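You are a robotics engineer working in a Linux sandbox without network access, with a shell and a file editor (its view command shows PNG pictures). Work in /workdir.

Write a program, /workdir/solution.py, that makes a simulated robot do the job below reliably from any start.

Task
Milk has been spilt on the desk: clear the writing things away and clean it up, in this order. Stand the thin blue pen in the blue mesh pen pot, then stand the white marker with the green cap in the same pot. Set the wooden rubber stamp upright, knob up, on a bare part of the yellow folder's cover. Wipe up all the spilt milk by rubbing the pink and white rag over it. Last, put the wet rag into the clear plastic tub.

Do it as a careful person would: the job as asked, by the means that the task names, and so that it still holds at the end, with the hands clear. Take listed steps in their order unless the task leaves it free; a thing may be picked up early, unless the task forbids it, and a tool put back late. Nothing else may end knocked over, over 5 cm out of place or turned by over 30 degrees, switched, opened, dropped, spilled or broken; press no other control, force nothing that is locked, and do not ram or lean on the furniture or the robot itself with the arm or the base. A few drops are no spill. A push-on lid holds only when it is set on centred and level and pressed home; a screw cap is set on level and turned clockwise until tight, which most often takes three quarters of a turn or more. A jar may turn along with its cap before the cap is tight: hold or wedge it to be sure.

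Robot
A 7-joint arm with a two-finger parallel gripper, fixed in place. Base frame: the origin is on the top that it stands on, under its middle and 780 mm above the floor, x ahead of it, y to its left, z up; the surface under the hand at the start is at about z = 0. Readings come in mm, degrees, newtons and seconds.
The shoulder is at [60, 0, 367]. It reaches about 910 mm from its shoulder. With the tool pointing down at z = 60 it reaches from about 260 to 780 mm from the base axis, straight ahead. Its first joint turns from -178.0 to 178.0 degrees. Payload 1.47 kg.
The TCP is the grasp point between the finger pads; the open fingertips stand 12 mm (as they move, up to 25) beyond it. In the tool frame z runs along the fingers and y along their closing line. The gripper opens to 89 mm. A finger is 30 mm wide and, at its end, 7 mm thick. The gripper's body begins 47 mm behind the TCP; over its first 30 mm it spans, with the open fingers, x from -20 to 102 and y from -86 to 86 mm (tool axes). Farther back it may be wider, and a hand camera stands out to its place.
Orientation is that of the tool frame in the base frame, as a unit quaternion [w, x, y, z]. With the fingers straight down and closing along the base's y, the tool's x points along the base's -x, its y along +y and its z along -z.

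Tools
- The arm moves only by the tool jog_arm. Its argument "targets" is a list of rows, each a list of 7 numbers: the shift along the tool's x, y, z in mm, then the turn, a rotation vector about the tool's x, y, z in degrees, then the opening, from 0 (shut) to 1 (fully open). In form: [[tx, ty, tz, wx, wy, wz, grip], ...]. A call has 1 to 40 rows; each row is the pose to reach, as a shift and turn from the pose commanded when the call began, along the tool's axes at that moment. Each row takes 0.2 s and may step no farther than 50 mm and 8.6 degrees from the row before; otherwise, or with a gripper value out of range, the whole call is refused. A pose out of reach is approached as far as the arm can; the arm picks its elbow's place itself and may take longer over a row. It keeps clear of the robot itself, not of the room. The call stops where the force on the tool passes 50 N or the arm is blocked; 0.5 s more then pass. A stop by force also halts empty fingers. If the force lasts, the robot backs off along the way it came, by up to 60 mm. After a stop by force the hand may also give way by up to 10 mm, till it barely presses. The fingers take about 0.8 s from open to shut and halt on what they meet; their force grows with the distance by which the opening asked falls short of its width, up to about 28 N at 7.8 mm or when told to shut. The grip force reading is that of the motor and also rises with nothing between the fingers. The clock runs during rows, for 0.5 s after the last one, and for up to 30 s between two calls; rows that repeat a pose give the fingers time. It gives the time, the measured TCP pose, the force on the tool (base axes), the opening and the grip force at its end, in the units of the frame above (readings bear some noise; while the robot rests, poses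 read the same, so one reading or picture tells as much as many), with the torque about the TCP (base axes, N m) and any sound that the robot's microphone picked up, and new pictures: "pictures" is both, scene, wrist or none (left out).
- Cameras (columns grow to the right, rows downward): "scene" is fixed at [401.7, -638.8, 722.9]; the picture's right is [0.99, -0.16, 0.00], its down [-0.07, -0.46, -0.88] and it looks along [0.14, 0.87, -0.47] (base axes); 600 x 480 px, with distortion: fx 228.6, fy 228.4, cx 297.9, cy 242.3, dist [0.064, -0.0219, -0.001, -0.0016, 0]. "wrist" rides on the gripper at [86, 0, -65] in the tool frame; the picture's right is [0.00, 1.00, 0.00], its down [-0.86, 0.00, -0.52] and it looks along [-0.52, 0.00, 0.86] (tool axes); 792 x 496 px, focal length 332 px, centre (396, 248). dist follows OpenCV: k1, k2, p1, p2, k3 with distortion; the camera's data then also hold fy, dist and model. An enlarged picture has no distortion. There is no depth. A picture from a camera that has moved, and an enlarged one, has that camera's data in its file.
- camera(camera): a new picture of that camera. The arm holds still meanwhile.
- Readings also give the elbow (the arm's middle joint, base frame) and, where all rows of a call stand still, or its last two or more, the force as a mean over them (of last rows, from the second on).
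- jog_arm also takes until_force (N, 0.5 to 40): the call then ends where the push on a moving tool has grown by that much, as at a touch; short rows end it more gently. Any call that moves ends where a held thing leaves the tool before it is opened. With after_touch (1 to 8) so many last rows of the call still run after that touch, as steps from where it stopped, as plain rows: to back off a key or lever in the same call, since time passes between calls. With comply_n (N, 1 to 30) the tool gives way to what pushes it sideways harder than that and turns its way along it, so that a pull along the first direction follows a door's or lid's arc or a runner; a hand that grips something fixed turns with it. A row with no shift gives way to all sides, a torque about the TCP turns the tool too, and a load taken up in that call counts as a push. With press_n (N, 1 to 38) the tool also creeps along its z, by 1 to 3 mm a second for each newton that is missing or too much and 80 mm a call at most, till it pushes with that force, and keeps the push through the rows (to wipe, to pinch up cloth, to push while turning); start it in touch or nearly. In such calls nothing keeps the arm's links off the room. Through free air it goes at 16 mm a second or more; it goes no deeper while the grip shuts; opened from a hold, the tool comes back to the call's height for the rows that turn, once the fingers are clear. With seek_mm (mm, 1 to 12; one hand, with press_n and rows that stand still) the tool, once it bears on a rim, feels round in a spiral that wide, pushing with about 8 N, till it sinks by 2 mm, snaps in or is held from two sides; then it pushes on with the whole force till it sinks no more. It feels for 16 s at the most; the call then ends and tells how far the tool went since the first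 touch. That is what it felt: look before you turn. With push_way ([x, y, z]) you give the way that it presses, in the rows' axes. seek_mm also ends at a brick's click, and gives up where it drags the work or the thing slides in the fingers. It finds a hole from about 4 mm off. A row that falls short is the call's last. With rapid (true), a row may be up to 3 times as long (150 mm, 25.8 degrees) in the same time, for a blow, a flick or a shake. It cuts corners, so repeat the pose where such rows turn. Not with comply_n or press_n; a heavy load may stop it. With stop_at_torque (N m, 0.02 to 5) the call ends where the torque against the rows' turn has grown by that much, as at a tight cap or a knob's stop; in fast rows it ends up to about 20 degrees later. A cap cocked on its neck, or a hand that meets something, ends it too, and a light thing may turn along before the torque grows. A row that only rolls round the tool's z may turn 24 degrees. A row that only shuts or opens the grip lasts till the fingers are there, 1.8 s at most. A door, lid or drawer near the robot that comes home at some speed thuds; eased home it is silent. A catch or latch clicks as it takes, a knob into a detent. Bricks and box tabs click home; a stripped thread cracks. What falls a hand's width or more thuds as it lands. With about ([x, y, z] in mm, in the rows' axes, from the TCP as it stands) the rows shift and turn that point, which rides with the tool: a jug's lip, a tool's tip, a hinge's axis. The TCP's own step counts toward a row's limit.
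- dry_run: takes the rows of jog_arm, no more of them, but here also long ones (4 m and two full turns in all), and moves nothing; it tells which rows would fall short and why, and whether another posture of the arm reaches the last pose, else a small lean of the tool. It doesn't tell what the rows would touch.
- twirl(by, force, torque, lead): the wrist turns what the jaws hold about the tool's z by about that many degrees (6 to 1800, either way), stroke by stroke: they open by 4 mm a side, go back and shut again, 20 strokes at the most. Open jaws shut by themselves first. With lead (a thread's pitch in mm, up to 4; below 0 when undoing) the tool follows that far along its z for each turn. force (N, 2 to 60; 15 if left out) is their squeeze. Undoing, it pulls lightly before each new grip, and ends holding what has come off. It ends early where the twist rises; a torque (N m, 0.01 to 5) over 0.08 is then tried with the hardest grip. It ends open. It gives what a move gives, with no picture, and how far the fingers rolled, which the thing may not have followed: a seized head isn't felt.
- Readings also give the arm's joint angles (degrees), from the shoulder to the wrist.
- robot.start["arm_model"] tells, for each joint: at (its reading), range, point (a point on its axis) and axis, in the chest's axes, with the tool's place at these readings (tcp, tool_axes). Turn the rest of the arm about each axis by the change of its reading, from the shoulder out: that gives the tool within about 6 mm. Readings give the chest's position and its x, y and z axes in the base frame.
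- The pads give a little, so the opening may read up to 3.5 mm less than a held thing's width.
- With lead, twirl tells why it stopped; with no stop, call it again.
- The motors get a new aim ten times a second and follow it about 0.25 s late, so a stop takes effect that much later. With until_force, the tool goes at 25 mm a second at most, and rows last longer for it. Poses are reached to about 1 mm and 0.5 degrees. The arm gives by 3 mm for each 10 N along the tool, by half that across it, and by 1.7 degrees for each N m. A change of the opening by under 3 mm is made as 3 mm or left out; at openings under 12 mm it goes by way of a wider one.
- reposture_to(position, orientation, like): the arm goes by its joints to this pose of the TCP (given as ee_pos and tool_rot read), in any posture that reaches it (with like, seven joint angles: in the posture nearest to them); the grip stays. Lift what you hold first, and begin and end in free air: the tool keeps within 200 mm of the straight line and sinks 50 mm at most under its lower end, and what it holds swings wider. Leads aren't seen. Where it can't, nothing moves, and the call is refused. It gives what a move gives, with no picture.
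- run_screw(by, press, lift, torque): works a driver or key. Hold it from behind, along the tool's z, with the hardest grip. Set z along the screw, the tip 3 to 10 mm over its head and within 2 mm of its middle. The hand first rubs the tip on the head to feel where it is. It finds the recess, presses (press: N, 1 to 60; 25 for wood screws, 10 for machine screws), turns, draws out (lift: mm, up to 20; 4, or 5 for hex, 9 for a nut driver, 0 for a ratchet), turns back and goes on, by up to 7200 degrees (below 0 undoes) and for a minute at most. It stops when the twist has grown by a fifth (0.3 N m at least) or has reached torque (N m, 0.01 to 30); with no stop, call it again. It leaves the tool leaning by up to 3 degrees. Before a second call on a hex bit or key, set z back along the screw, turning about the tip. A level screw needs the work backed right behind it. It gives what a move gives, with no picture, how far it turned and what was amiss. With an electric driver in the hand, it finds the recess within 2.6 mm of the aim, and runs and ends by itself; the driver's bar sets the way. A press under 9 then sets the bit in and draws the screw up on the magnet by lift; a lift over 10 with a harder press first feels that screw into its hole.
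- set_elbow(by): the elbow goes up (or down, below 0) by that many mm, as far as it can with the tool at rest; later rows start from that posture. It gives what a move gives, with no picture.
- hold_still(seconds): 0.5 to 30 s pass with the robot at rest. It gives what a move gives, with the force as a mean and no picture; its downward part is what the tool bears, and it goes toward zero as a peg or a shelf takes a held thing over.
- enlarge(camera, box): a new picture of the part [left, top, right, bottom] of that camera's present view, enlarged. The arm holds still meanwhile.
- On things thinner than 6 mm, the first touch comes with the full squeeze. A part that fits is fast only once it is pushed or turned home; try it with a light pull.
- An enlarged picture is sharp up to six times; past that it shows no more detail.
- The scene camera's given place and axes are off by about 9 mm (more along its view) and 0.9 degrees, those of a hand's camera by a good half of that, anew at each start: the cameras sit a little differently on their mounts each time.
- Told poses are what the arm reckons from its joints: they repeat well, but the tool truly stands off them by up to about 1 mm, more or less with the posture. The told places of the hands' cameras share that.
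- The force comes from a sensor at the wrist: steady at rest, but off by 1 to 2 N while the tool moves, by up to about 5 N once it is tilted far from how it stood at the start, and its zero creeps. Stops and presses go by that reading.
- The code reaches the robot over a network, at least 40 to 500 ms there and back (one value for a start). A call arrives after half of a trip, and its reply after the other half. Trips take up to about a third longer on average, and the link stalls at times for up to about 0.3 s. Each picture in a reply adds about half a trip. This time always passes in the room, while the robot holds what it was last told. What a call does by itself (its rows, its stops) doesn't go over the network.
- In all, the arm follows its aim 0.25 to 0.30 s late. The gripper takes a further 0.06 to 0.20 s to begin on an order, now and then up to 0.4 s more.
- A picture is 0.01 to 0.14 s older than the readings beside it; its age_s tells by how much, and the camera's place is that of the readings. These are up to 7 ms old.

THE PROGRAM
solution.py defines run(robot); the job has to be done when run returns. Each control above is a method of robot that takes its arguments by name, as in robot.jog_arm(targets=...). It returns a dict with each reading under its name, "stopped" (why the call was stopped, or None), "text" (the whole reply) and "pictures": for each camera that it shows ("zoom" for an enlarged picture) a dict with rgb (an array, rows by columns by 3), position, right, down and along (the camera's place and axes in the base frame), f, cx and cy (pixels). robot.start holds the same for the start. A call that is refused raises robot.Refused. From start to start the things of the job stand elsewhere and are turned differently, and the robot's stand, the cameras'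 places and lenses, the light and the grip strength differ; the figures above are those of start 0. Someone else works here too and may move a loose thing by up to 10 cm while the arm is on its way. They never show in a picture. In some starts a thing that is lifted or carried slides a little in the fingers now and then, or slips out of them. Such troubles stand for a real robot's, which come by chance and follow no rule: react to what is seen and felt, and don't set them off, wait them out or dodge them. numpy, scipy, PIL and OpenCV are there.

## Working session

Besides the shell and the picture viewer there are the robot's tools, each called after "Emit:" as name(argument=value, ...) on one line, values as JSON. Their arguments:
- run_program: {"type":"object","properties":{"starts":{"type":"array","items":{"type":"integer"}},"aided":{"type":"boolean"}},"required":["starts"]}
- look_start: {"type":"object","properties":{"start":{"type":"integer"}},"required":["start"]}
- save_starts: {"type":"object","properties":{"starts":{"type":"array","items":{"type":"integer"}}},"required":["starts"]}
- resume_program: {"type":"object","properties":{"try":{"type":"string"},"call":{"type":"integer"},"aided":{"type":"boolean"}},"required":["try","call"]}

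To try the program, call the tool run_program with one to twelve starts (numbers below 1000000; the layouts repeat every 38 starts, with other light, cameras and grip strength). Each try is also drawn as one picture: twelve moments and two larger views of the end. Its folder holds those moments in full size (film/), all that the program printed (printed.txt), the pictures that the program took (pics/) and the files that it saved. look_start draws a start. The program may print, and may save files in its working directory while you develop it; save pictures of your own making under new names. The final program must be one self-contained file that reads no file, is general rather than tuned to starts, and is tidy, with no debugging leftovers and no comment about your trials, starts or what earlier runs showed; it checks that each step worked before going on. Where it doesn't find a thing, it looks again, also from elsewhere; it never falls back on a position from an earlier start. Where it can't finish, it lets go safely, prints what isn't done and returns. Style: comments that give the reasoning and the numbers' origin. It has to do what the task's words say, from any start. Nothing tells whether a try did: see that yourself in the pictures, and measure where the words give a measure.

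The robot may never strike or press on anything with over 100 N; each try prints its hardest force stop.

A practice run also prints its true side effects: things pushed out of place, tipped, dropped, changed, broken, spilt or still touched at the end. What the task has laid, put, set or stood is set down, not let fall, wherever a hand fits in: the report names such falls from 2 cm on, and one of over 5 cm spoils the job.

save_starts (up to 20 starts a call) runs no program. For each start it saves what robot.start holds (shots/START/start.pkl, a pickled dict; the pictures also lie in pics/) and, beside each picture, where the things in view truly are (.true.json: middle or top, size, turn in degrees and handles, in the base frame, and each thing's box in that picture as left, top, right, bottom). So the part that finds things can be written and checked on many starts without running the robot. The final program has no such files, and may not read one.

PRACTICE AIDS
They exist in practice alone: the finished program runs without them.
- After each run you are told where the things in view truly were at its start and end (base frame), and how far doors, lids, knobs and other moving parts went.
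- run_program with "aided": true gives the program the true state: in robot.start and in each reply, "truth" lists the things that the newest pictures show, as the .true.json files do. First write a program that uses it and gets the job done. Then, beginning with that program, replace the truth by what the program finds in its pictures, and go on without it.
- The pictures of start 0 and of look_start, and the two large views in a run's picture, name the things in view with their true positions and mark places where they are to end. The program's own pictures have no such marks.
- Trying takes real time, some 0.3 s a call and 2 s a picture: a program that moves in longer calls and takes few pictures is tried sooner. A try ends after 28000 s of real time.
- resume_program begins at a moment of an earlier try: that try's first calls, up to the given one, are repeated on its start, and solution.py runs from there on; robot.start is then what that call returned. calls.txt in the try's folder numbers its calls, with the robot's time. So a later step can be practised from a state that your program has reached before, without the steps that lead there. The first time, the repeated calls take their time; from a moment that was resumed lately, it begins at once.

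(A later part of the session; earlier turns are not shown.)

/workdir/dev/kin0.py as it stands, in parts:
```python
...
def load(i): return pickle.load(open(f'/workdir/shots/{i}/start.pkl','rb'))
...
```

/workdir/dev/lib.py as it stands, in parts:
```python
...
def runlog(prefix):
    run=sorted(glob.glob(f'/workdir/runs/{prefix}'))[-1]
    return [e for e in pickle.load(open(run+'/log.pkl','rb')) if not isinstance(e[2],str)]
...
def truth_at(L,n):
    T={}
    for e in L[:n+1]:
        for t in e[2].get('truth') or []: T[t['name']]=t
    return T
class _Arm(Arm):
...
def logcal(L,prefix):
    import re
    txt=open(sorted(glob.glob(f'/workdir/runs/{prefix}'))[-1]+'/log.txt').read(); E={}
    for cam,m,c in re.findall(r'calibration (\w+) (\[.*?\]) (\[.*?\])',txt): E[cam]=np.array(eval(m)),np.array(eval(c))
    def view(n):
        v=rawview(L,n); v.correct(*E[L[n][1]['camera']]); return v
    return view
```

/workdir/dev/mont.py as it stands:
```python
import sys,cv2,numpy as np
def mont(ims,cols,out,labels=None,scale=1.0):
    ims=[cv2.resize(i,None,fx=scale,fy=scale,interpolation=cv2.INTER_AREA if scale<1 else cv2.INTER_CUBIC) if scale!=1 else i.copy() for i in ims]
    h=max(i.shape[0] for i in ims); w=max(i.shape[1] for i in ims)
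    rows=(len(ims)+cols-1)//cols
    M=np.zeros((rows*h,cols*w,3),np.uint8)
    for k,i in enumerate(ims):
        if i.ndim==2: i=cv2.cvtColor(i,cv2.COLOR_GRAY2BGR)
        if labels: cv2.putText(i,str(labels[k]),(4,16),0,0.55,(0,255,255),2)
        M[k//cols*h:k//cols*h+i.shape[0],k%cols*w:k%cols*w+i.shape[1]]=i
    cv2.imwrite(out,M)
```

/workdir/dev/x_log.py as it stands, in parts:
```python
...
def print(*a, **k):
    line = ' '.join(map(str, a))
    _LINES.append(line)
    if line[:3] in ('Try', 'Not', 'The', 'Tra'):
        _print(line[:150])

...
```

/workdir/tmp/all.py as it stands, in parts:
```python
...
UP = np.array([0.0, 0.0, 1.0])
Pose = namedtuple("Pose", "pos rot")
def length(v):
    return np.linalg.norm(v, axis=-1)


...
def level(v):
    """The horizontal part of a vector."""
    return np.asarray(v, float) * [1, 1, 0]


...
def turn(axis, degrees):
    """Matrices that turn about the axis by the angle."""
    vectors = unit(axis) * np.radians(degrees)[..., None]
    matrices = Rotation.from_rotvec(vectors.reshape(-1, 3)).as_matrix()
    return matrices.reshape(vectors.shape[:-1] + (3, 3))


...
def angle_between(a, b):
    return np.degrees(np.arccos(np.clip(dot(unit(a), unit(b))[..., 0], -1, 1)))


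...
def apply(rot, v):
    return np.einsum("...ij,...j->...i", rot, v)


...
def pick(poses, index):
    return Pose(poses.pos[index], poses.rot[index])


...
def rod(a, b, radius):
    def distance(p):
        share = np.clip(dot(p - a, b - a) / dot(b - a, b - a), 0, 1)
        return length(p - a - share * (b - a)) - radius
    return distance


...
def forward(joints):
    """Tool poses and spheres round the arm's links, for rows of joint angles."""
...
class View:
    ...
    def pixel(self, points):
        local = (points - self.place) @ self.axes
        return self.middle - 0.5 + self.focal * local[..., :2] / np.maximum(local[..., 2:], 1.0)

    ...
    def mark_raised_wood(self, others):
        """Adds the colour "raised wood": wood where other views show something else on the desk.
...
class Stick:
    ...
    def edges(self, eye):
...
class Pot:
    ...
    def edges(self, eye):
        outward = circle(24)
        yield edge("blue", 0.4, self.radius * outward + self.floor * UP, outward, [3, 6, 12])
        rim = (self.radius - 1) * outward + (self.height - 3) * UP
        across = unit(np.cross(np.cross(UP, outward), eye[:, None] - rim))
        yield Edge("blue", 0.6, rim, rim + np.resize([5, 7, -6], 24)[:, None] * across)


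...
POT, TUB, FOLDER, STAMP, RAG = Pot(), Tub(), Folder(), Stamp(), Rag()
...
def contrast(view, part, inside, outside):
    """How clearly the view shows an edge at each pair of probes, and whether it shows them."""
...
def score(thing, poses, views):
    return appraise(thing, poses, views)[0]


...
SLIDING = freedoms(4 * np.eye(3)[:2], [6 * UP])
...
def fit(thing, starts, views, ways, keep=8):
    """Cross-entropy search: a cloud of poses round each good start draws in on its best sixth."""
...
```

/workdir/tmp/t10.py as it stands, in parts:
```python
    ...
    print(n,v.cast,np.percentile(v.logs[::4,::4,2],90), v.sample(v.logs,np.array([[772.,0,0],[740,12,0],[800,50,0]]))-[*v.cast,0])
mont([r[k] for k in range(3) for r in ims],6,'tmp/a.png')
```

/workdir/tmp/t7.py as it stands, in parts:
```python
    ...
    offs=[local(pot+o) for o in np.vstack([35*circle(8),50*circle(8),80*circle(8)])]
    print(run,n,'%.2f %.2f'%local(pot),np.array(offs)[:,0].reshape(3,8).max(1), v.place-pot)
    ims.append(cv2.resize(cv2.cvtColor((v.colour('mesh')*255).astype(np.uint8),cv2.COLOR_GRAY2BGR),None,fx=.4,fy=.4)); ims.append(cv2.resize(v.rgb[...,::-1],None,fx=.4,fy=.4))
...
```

```bash
cd /workdir; f() { grep -v " camera\| enlarge\|dry_run\|hold_st" $1 | sed "s/'push_way.*}//" | cut -c1-${2:-165}; }; f runs/015_start58/log.txt | grep -v "review \(stamp\|tub\|pot\|marker\).* $" | sed -n '/== take pen/,/Trying/p' | head -48; echo ......; f runs/015_start50/log.txt | grep -B9 "no way to carry"; echo .....;  f runs/015_start50/log.txt | grep "stamp" | grep -v "sight 0.0"| head -30
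```

```text
== take pen 
== choose_grip pen 
      cost 3.9 opening 22.6 tilt 31 joints [-17.  69.  -0.  54.  39.  50.  70.]
   26 t55 jog_arm 1  [324.4  42.7 195.1] F[ 0.3 -0.2  0.1] w22.9  
   27 t58 repostu   [586.1  90.4 227.4] F[0.1 0.1 0.2] w22.9  
   28 t61 repostu   [ 795.8 -127.4   86.7] F[0.  0.  0.1] w22.9  
      fit pot 2v 0.26 at [625.4  21.2  49. ] z[0.0, 0.0, 1.0] err [2.4 0.2 0. ] 0.0s
      fit tub 2v 0.00 at [447.4  68.1  30. ] z[0.0, 0.0, 1.0] err [-2.6 -1.9 -0. ] 0.0s
      fit pen 2v 0.68 at [818.9 -82.3   4.8] z[0.37, 0.93, 0.0] err [-2.1  0.7 -0.2] 0.2s
      review pen old 0.64 sight 1.17 [(0.61, 1.0), (0.29, 0.17)]  
      fit marker 2v 0.42 at [679.3  22.2  28.1] z[-0.22, 0.93, -0.28] err [ 74.3 -72.8  19.1] 0.2s
      fit stamp 2v 0.00 at [349.8 -77.1  39. ] z[0.0, 0.0, 1.0] err [-3.2 -3.1 -0. ] 0.1s
   31 t65 jog_arm 1  [ 795.  -129.9   86.9] F[0.  0.4 0.1] w22.9  
   33 t70 jog_arm 11 {'until_force': 5} [ 796.3 -127.7   36.3] F[-0.4  0.4  0.2] w22.9  
   34 t72 jog_arm 8 {'until_force': 3.5} [ 795.6 -128.5   29. ] F[-0.1  0.1  0.5] w22.9  
      fit pot 2v 0.16 at [622.   15.9  49. ] z[0.0, 0.0, 1.0] err [-1.  -5.1  0. ] 0.0s
      fit tub 2v 0.00 at [447.4  68.1  30. ] z[0.0, 0.0, 1.0] err [-2.6 -1.9 -0. ] 0.0s
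      fit pen 2v 0.59 at [ 700.6 -108.3   24. ] z[-0.26, 0.95, -0.16] err [-120.4  -25.3   19. ] 0.2s
      review pen old 0.17 sight 1.00 [(0.17, 1.0), (0.0, 0.0)]  CHANGED 124
      fit marker 2v 0.47 at [659.3 160.    9. ] z[0.2, 0.98, 0.0] err [54.3 65.   0. ] 0.2s
      fit stamp 2v 0.00 at [349.8 -77.1  39. ] z[0.0, 0.0, 1.0] err [-3.2 -3.1 -0. ] 0.1s
   38 t77 jog_arm 4  [ 795.2 -129.    86.8] F[ 0.4 -0.1  0.1] w22.9  
== choose_grip pen 
      cost 0.0 opening 31.6 tilt 23 joints [-20.  61.   0.  62.  25.  65.  39.]
   39 t83 jog_arm 1  [ 795.3 -129.1   86.6] F[0.  0.1 0. ] w31.7  
   40 t85 repostu   [ 710.4 -156.3  105.8] F[-0.2  0.1 -0.1] w31.7  
      fit pot 2v 0.60 at [620.7  22.1  49. ] z[0.0, 0.0, 1.0] err [-2.3  1.1  0. ] 0.1s
      fit tub 2v 0.54 at [446.6  76.3  30. ] z[0.0, 0.0, 1.0] err [-3.4  6.3  0. ] 0.1s
      review tub old 0.40 sight 0.72 [(0.44, 0.72), (0.0, 0.0)]  CHANGED 6
      fit pen 2v 0.73 at [818.7 -81.9   4.8] z[0.37, 0.93, 0.0] err [-2.3  1.1 -0.2] 0.1s
      review pen old 0.00 sight 2.00 [(0.0, 1.0), (0.0, 1.0)]  CHANGED 123
      fit marker 2v 0.36 at [687.7  50.6   9. ] z[0.47, -0.88, 0.0] err [ 82.7 -44.4   0. ] 0.2s
      fit stamp 2v 0.46 at [355.4 -72.8  39. ] z[0.0, 0.0, 1.0] err [ 2.4  1.2 -0. ] 0.3s
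== choose_grip pen 
      cost 3.6 opening 22.6 tilt 31 joints [-17.  70.   0.  53.  38.  51.  69.]
   43 t93 jog_arm 1  [ 710.5 -156.5  106.1] F[0.1 0.  0.1] w22.9  
   44 t95 repostu   [ 794.8 -128.2   86.6] F[-0.1  0.3  0. ] w22.9  
      fit pot 2v 0.27 at [626.2  19.2  49. ] z[0.0, 0.0, 1.0] err [ 3.2 -1.8  0. ] 0.1s
      fit tub 2v 0.00 at [444.6  73.9  30. ] z[0.0, 0.0, 1.0] err [-5.4  3.9 -0. ] 0.1s
      fit pen 2v 0.67 at [818.9 -82.6   4.8] z[0.37, 0.93, 0.0] err [-2.1  0.4 -0.2] 0.2s
      review pen old 0.65 sight 1.15 [(0.64, 1.0), (0.2, 0.15)]  
      fit marker 2v 0.42 at [679.6  19.5  28.8] z[-0.22, 0.93, -0.28] err [ 74.6 -75.5  19.8] 0.3s
      fit stamp 2v 0.00 at [349.8 -77.1  39. ] z[0.0, 0.0, 1.0] err [-3.2 -3.1 -0. ] 0.1s
   47 t99 jog_arm 1  [ 795.1 -128.3   87.1] F[0.  0.1 0. ] w22.9  
   49 t104 jog_arm 11 {'until_force': 5} [ 795.2 -127.5   35.8] F[-0.2  0.3  0.2] w22.9  
   50 t106 jog_arm 7 {'until_force': 3.5} [ 794.6 -128.5   29.2] F[0.1 0.3 0.1] w22.9  
      fit pot 2v 0.16 at [621.4  14.5  49. ] z[0.0, 0.0, 1.0] err [-1.6 -6.5  0. ] 0.1s
      fit tub 2v 0.00 at [444.6  73.9  30. ] z[0.0, 0.0, 1.0] err [-5.4  3.9 -0. ] 0.1s
......
      fit marker 2v 0.04 at [651.3 131.2   9. ] z[0.85, 0.53, 0.0] err [-4.7 -1.8  0. ] 0.1s
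      review marker old 0.00 sight 0.03 [(0.0, 0.03), (0.0, 0.0)]  
      fit stamp 2v 0.00 at [372.3  11.3  39. ] z[0.0, 0.0, 1.0] err [-3.7 -1.7 -0. ] 0.1s
      review stamp old 0.00 sight 0.00 []  
      grip pen [38.7 -0.  39.2] z[0.94, -0.0, 0.34] [(0.68, 0.9), (0.68, 0.78)] truth [39.9 -0.1 38.3]
== put  pot
      TRUTH pen [843.0, -78.0, 60.0] -> [877.0, -82.0, 171.0]
   36 t62 repostu   [825.7 -94.4 187.7] F[-0.6 -0.4 -0.6] w12.2  
   ? reposture_to REFUSED it found no way there; nothing moved
Trying again: there is no way to carry the pen
.....
      fit stamp 6v 0.67 at [374.3  13.7  39. ] z[0.0, 0.0, 1.0] err [-1.7  0.7  0. ] 1.6s
      fit stamp 2v 0.00 at [372.3  11.3  39. ] z[0.0, 0.0, 1.0] err [-3.7 -1.7 -0. ] 0.1s
      fit stamp 2v 0.00 at [372.3  11.3  39. ] z[0.0, 0.0, 1.0] err [-3.7 -1.7 -0. ] 0.1s
      fit stamp 2v 0.00 at [372.3  11.3  39. ] z[0.0, 0.0, 1.0] err [-3.7 -1.7 -0. ] 0.1s
      fit stamp 6v 0.59 at [373.6  13.   39. ] z[0.0, 0.0, 1.0] err [-2.4  0.   0. ] 1.9s
      fit stamp 3v 0.37 at [381.   50.8  39. ] z[0.0, 0.0, 1.0] err [ 5.  37.8  0. ] 0.8s
      fit stamp 9v 0.36 at [390.1  19.2  39. ] z[0.0, 0.0, 1.0] err [14.1  6.2 -0. ] 1.3s
      fit stamp 3v 0.41 at [374.3  12.1  39. ] z[0.0, 0.0, 1.0] err [-1.7 -0.9 -0. ] 0.9s
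Trying again: the stamp is nowhere to be seen
      fit stamp 6v 0.69 at [374.5  13.8  39. ] z[0.0, 0.0, 1.0] err [-1.5  0.8 -0. ] 1.6s
== take stamp 
== choose_grip stamp 
      review stamp old 0.73 sight 1.93 []  
      review stamp old 0.68 sight 1.86 []  
      TRUTH rubber stamp [376.0, 13.0, 39.0] -> [375.0, 13.0, 94.0]
      grip stamp [11.   0.  32.8] z[-0.5, 0.0, -0.87] [(0.46, 0.8), (0.49, 0.46)] truth [11.8  0.1 32.8]
      TRUTH rubber stamp [375.0, 13.0, 94.0] -> [708.0, 330.0, 100.0]
      grip stamp [11.   0.  32.8] z[-0.5, 0.0, -0.87] [(0.25, 0.8), (0.24, 0.31)] truth [11.  -3.3 30.5]
      TRUTH rubber stamp [709.0, 330.0, 101.0] -> [709.0, 330.0, 65.0]
      fit stamp 3v 0.83 at [708.1 327.   62.9] z[0.01, -0.1, 0.99] err [-1.9 -0.  -0.1] 1.0s
      review stamp old 0.71 sight 1.04 []  
      review stamp old 0.68 sight 1.00 []  
      review stamp old 0.86 sight 0.99 []  
      fit stamp 2v 0.55 at [849.5 273.3  39. ] z[0.0, 0.0, 1.0] err [139.5 -53.7 -24. ] 0.4s
      review stamp old 0.33 sight 0.33 []  
      fit stamp 2v 0.55 at [849.5 273.4  39. ] z[0.0, 0.0, 1.0] err [139.5 -53.6 -24. ] 0.4s
      review stamp old 0.35 sight 0.33 []  
      fit stamp 2v 0.36 at [786.4 252.6  39. ] z[0.0, 0.0, 1.0] err [ 76.4 -74.4 -24. ] 0.3s
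      review stamp old 0.29 sight 0.26 []  
      fit stamp 2v 0.40 at [802.9 227.1  39. ] z[0.0, 0.0, 1.0] err [ 92.9 -99.9 -24. ] 0.4s
```

```bash
cd /workdir; f() { grep -v " camera\| enlarge\|dry_run\|hold_st" $1 | sed "s/'push_way.*}//" | cut -c1-${2:-165}; }; f runs/015_start0/log.txt | grep -B6 -A3 "Trying again: the arm"; f runs/015_start0/log.txt | sed -n '/== stow_rag/,$p' | grep "fit tub\|==" | head -20; grep -h "milk seen\|strokes" runs/015*/log.txt | cut -c1-150
```

```text
      review marker old 0.84 sight 1.78 [(0.89, 0.97), (0.59, 0.81)]  
      fit stamp 2v 0.27 at [406.6 -70.3  39. ] z[0.0, 0.0, 1.0] err [ 0.6  2.7 -0. ] 0.3s
      review stamp old 0.23 sight 0.27 []  
   65 t103 jog_arm 1  [648.3 115.3  31. ] F[0.4 0.4 0.9] w20.0  
      TRUTH marker pen [677.0, 70.0, 9.0] -> [671.0, 69.0, 10.0]
   66 t104 jog_arm 4  [647.9 114.4  85.6] F[0.1 0.3 0.7] w0.0 stopped in row 4: the held thing left the tool; the commanded pose is now the measured one 
Trying again: the arm was stopped: stopped in row 4: the held thing left the tool; the commanded pose is now the measured one
== recover 
   67 t106 jog_arm 1  [647.5 114.5  85.4] F[0.2 0.2 0.3] w24.8  
   68 t108 jog_arm 8  [647.4 114.6 219.8] F[0.1 0.1 0.1] w24.8  
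== stow_rag 
      fit tub 1v 0.23 at [504.8  76.7  30. ] z[0.0, 0.0, 1.0] err [-0.2 -0.3  0. ] 0.1s
      fit tub 3v 0.40 at [504.8  77.4  30. ] z[0.0, 0.0, 1.0] err [-0.2  0.4  0. ] 0.2s
== survey 
      fit tub 6v 0.44 at [505.5  77.8  30. ] z[0.0, 0.0, 1.0] err [ 0.5  0.8 -0. ] 0.3s
      fit tub 3v 0.38 at [504.7  77.7  30. ] z[0.0, 0.0, 1.0] err [-0.3  0.7 -0. ] 0.2s
      fit tub 9v 0.19 at [499.5 134.4  30. ] z[0.0, 0.0, 1.0] err [-5.5 57.4  0. ] 0.2s
      fit tub 3v 0.21 at [496.3 135.2  30. ] z[0.0, 0.0, 1.0] err [-8.7 58.2  0. ] 0.2s
== stow_rag 
== recover 
== survey 
      fit tub 6v 0.25 at [502.  108.7  30. ] z[0.0, 0.0, 1.0] err [-3.  31.7  0. ] 0.3s
      fit tub 3v 0.25 at [504.1 105.6  30. ] z[0.0, 0.0, 1.0] err [-0.9 28.6  0. ] 0.2s
      fit tub 9v 0.19 at [494.8 138.4  30. ] z[0.0, 0.0, 1.0] err [-10.2  61.4  -0. ] 0.2s
      fit tub 3v 0.23 at [520.2 126.   30. ] z[0.0, 0.0, 1.0] err [15.2 49.   0. ] 0.2s
== stow_rag 
== recover 
== survey 
      fit tub 6v 0.24 at [503.2 108.4  30. ] z[0.0, 0.0, 1.0] err [-1.8 31.4  0. ] 0.2s
      fit tub 3v 0.26 at [504.  105.3  30. ] z[0.0, 0.0, 1.0] err [-1.  28.3  0. ] 0.2s
      milk seen 3 views [([803.0, 51.0], 11837)]
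      strokes 62 hub [800.5  46.6   0. ] tilt 22 az 20 closing -90 joints [  3.  66.   0.  72.  17.  22. -13.] drawn in 0
      strokes 62 hub [800.5  46.6   0. ] tilt 22 az 20 closing -90 joints [  3.  66.   0.  72.  17.  22. -13.] drawn in 0
      milk seen 2 views []
      milk seen 3 views [([567.0, -496.0], 11925)]
      strokes 63 hub [ 566.7 -493.     0. ] tilt 6 az -40 closing -90 joints [-44.  68.   0.  62.   1.  44. -45.] drawn in 6
      strokes 63 hub [ 566.7 -493.     0. ] tilt 6 az -40 closing -90 joints [-44.  68.   0.  62.   1.  44. -45.] drawn in 6
      milk seen 2 views []
      milk seen 3 views [([601.0, -532.0], 11706)]
      strokes 63 hub [ 599. -537.    0.] tilt 30 az -20 closing -150 joints [-46.  68.   0.  69.  40.  20. -25.] drawn in 5
      strokes 61 hub [ 599. -537.    0.] tilt 30 az -20 closing -150 joints [-46.  68.   0.  69.  40.  20. -25.] drawn in 0
      milk seen 3 views []
      milk seen 3 views [([802.0, 49.0], 11750), ([821.0, 141.0], 31)]
      strokes 62 hub [803.8  59.    0. ] tilt 30 az -40 closing -90 joints [  9.  69.   0.  65. -44.  33.  47.] drawn in 65
      strokes 65 hub [803.8  59.    0. ] tilt 30 az -40 closing -90 joints [  9.  69.   0.  65. -44.  33.  47.] drawn in 66
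      milk seen 2 views []
      strokes 27 hub [773.8  29.    0. ] tilt 22 az -80 closing -30 joints [ 19.  81. -25.  41.   3.  60. -49.] drawn in 38
      strokes 23 hub [773.8  29.    0. ] tilt 22 az -80 closing -30 joints [ 19.  81. -25.  41.   3.  60. -49.] drawn in 40
      milk seen 2 views []
      milk seen 3 views [([752.0, 50.0], 11906), ([757.0, 146.0], 68)]
      strokes 68 hub [754.1  57.2   0. ] tilt 6 az -60 closing -120 joints [ 6. 69.  0. 59. -7. 49. 41.] drawn in 39
      strokes 67 hub [754.1  57.2   0. ] tilt 6 az -60 closing -120 joints [ 6. 69.  0. 59. -7. 49. 41.] drawn in 36
      milk seen 2 views []
      strokes 11 hub [709.1  72.2   0. ] tilt 30 az -100 closing 180 joints [ 16.  78.  -0.  43. -28.  75. 119.] drawn in 23
      strokes 11 hub [709.1  72.2   0. ] tilt 30 az -100 closing 180 joints [ 16.  78.  -0.  43. -28.  75. 119.] drawn in 19
      milk seen 2 views []
```

```bash
cd /workdir; cat > tmp/t14.py <<'E'
import sys; sys.path.insert(0,'dev')
from lib import *
for r in sorted(glob.glob('runs/01[45]*')):
    L=pickle.load(open(r+'/log.pkl','rb')); q=None
    for name,kw,d in L:
        if isinstance(d,str):
            g=np.array(kw['like']); P=forward(np.linspace(q,g,21))[0].pos; line=np.linspace(P[0],P[-1],21)
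            print(r[5:],q.round(),g.round(),'off %.0f sink %.0f'%(rod(P[0],P[-1],0)(P).max(),min(P[0,2],P[-1,2])-P[:,2].min()),d[:30])
        elif 'joint angles' in d:
            if name=='reposture_to' and np.abs(np.array(d['joint angles'])-kw['like']).max()>8: print(r[5:],'OTHER',q.round(),np.round(kw['like']),np.round(d['joint angles']))
            q=np.array(d['joint angles'])
E
python3 tmp/t14.py;  grep -B6 "milk seen 2" runs/015_start0/log.txt | cut -c1-120
cat > tmp/t15.py <<'E'
import sys; sys.path.insert(0,'dev')
from lib import *
import re
txt=open('runs/015_start50/log.txt').read().split('\n')
i=[k for k,l in enumerate(txt) if 'fit stamp 3v 0.37' in l][0]
print([l.split()[0] for l in txt[i-14:i+16] if 'camera' in l])
E
python3 tmp/t15.py
```

```text
014_start0 [  -4.   30.    1.   79.   43.   75. -108.] [ 47.   7.  -0. 124. 102. -29. -28.] off 139 sink 0 it found no way there; nothing
014_start0 OTHER [  0.  22.   2.  86.  33.  66. -70.] [ 30.  -4.  -0. 121. -13.  37. -21.] [ 21.  -4.   9. 121. -12.  37. -22.]
015_start0 [ -30.   33.    2.   87.   62.   69. -123.] [ 36.  25.   0. 101. -70.  62. 126.] off 113 sink 95 it found no way there; nothing
015_start41 [-14.  -6.  -2. 148.  50. -48. -11.] [ -80.   15.   -0.   87.   61.   74. -125.] off 103 sink 40 it found no way there; nothing
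015_start41 [-14.  -6.  -2. 148.  50. -48. -11.] [-49.  13.  -1. 116.  58.  16. -71.] off 16 sink 0 it found no way there; nothing
015_start41 [-14. -22.  -2. 148.  50. -48. -11.] [ -83.   14.    0.  115.   80.   66. -141.] off 67 sink 20 it found no way there; nothing
015_start45 [-26.  46.  -1.  79. -38.  55. -44.] [-37. -12.  -0. 168.  55. -37. -15.] off 78 sink 1 it found no way there; nothing
015_start45 OTHER [-65. -21.   2. 153.  -5.  36.  90.] [-24.  -1.  -0. 161.  -7.  60.  -4.] [-33.  -0.   9. 161.  -7.  60.  -4.]
015_start50 [ -9.  54.   1.  70.  14.  31. -33.] [-19.  43.  -0.  72.  59.  91.  52.] off 41 sink 3 it found no way there; nothing
015_start50 [ 37.  17.  -1. 100. -69.  62. 125.] [ -34.   34.    0.   85. -108.  -60.   54.] off 135 sink 0 it found no way there; nothing
015_start50 [ 36.   2.  -1. 100. -70.  62. 125.] [ -29.   25.    0.   87.   64.   69. -123.] off 105 sink 42 it found no way there; nothing
015_start50 [ 36.   2.  -1. 100. -70.  62. 125.] [-16.  20.  -0.  88.  34.  72. -67.] off 38 sink 7 it found no way there; nothing
015_start50 [ -30.   33.    2.   87.   62.   68. -122.] [ 42.  33.   0. 103.  98. -53. -44.] off 133 sink 28 it found no way there; nothing
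015_start50 [ -30.   17.    2.   87.   62.   68. -122.] [ 36.  17.   0. 100. -70.  62. 126.] off 112 sink 62 it found no way there; nothing
015_start50 [ -30.    9.    2.   87.   62.   68. -122.] [ 38.  47.   0.  63. -57.  81. 118.] off 87 sink 12 it found no way there; nothing
015_start58 [ 40.   1.  -0. 110. -69.  63. 130.] [ -32.   29.   -0.   63.   54.   88. -122.] off 98 sink 78 it found no way there; nothing
015_start58 [ 40.   1.  -0. 110. -69.  63. 130.] [ -35.   71.   -0.   44. -122.  -81.   67.] off 221 sink 0 it found no way there; nothing
015_start58 [ 40.   1.  -0. 110. -69.  63. 130.] [-17.  34.  -0.  67.  26.  87. -61.] off 36 sink 11 it found no way there; nothing
015_start58 [ 39.   1.   0. 110. -69.  64. 130.] [ -32.   29.   -0.   63.   54.   88. -122.] off 99 sink 79 it found no way there; nothing
015_start58 [ 39.   1.   0. 110. -69.  64. 130.] [ -35.   71.   -0.   44. -122.  -81.   67.] off 222 sink 0 it found no way there; nothing
015_start58 [ 39.   1.   0. 110. -69.  64. 130.] [-17.  34.   0.  67.  26.  87. -61.] off 37 sink 11 it found no way there; nothing
  199 t313 repostu   [741.4 -71.7 281.6] F[ 0.2  0.  -0.5] w3.2  
  200 t315 repostu   [ 688.2 -140.9  232.3] F[ 0.   0.1 -0.4] w3.2  
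  201 camera 
  202 t316 repostu   [ 699.5 -148.   319.1] F[ 0.   0.  -0.4] w3.2  
   ? reposture_to REFUSED it found no way there; nothing moved
  203 enlarge 
      milk seen 2 views []
['49', '51', '53', '55', '57', '59', '61']
```

```bash
cd /workdir; cat > tmp/t14.py <<'E'
import sys; sys.path.insert(0,'dev')
from lib import *
import collections
cnt=collections.Counter()
for r in sorted(glob.glob('runs/01[2345]*')):
    L=pickle.load(open(r+'/log.pkl','rb')); q=None; n=-1
    for name,kw,d in L:
        if name=='reposture_to':
            g=np.array(kw['like']); kind='empty' if w>21.5 and abs(w-31)>0.7 else 'rag' if w<5 else 'thing'
            cnt[kind,isinstance(d,str)]+=1
            if isinstance(d,str):
                P=forward([q,g])[0]; print(r[5:],n,'w',w,P.pos.round().tolist(),'turn %.0f'%np.degrees(Rotation.from_matrix(P.rot[0].T@P.rot[1]).magnitude()))
        if not isinstance(d,str):
            n+=1
            if 'joint angles' in d: q=np.array(d['joint angles']); w=d['gripper_width']
print(cnt)
E
python3 tmp/t14.py
```

```text
014_start0 211 w 3.2 [[687.0, 118.0, 365.0], [539.0, 245.0, 341.0]] turn 121
015_start0 202 w 3.2 [[700.0, -148.0, 319.0], [652.0, 215.0, 316.0]] turn 106
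015_start41 174 w 3.2 [[466.0, -308.0, 447.0], [350.0, -552.0, 508.0]] turn 84
015_start41 174 w 3.2 [[466.0, -308.0, 447.0], [461.0, -493.0, 324.0]] turn 48
015_start41 175 w 3.2 [[428.0, -298.0, 573.0], [316.0, -522.0, 350.0]] turn 72
015_start45 69 w 20.4 [[608.0, -392.0, 177.0], [253.0, -360.0, 295.0]] turn 133
015_start50 36 w 12.2 [[826.0, -95.0, 187.0], [689.0, 9.0, 324.0]] turn 125
015_start50 210 w 2.7 [[656.0, 219.0, 403.0], [657.0, -110.0, 387.0]] turn 93
015_start50 211 w 2.7 [[630.0, 201.0, 568.0], [701.0, -143.0, 408.0]] turn 111
015_start50 211 w 2.7 [[630.0, 201.0, 568.0], [653.0, -50.0, 372.0]] turn 105
015_start50 239 w 2.7 [[701.0, -142.0, 320.0], [619.0, 175.0, 306.0]] turn 91
015_start50 240 w 2.7 [[692.0, -135.0, 495.0], [655.0, 220.0, 402.0]] turn 110
015_start50 241 w 2.7 [[671.0, -124.0, 579.0], [699.0, 255.0, 324.0]] turn 124
015_start58 287 w 3.1 [[594.0, 215.0, 483.0], [686.0, -155.0, 517.0]] turn 128
015_start58 287 w 3.1 [[594.0, 215.0, 483.0], [635.0, -135.0, 232.0]] turn 107
015_start58 287 w 3.1 [[594.0, 215.0, 483.0], [670.0, -76.0, 365.0]] turn 109
015_start58 308 w 3.1 [[593.0, 216.0, 483.0], [686.0, -155.0, 517.0]] turn 128
015_start58 308 w 3.1 [[593.0, 216.0, 483.0], [635.0, -135.0, 232.0]] turn 107
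015_start58 308 w 3.1 [[593.0, 216.0, 483.0], [669.0, -75.0, 364.0]] turn 109
Counter({('empty', False): 563, ('thing', False): 93, ('rag', False): 70, ('rag', True): 17, ('thing', True): 2})
```

```bash
cd /workdir; cat > tmp/t15.py <<'E'
import sys; sys.path.insert(0,'dev')
from lib import *
L=runlog('015_start50'); view=logcal(L,'015_start50')
cams=[n for n,e in enumerate(L) if e[0]=='camera' and 36<n<62]; print(cams)
V=[view(n) for n in cams]; T=truth_at(L,62); t=T['rubber stamp']; P=Pose(level(t['centre'])+[-1.5,.7,0],turn(UP,float(t['yaw'])))
ims=[]
for v in V:
    v.mark_raised_wood(V[:6])
    out=[]
    for part in STAMP.edges(apply(pick(P,None).rot.mT,v.place-pick(P,None).pos)):
        px=[None if p is None else v.pixel(P.pos+p@P.rot.T) for p in (part.inside,part.outside)]
        a,s=contrast(v,part,*px); out.append(float((a*s).sum()/max(s.sum(),1)))
    f=fit(STAMP,pick(P,None),[v],SLIDING)
    print(np.round(out,2),'%.2f %.2f'%(score(STAMP,pick(P,None),[v])[0],f.score),'d%.0f tilt%.0f'%(length(v.place-P.pos-62*UP),angle_between(v.place-P.pos-62*UP,UP)))
    c=v.pixel(P.pos+40*UP); 
    ims.append(cv2.resize(cv2.getRectSubPix(v.rgb,(130,130),tuple(map(float,c))),None,fx=2.2,fy=2.2,interpolation=cv2.INTER_CUBIC)[...,::-1])
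mont(ims,6,'tmp/a.png',cams)
E
python3 tmp/t15.py
```

```text
[39, 41, 43, 45, 47, 49, 51, 53, 55, 57, 59, 61]
[0. 0. 0. 0. 0.] 0.00 0.00 d552 tilt26
[0. 0. 0. 0. 0.] 0.00 0.00 d493 tilt42
[0.72 0.39 0.49 0.77 0.93] 0.74 0.78 d420 tilt37
[0.   0.   0.   0.15 0.  ] 0.03 0.19 d384 tilt29
[0.63 0.37 0.36 0.37 0.44] 0.45 0.51 d366 tilt24
[0.83 0.45 0.43 0.51 0.55] 0.60 0.63 d345 tilt20
[ 0.34  0.21 -0.09  0.63  0.09] 0.28 0.29 d257 tilt25
[0.39 0.19 0.21 0.47 0.15] 0.31 0.37 d256 tilt25
[ 0.21  0.15 -0.23  0.61  0.13] 0.23 0.33 d257 tilt25
[0.37 0.25 0.   0.58 0.27] 0.33 0.45 d252 tilt23
[0.7  0.44 0.63 0.27 0.49] 0.48 0.57 d264 tilt28
[0.24 0.26 0.24 0.33 0.38] 0.26 0.38 d257 tilt24
```

View /workdir/tmp/a.png

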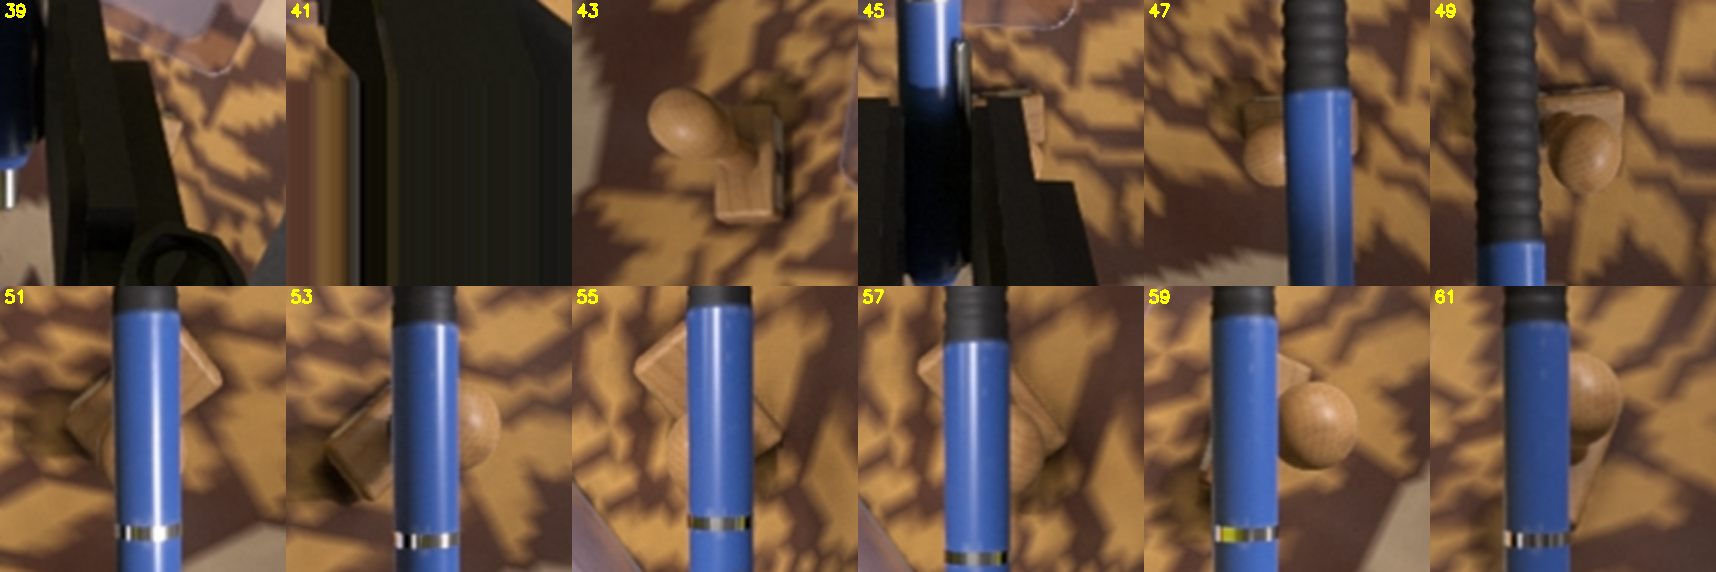

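```bash
cd /workdir && wc -l src/p*.py
```

```text
   393 src/p1_geometry.py
   178 src/p2_arm.py
   235 src/p3_view.py
   285 src/p4_find.py
   302 src/p5_scene.py
   232 src/p6_plan.py
   197 src/p7_eyes.py
   296 src/p8_job.py
    60 src/p9_run.py
  2178 total
```

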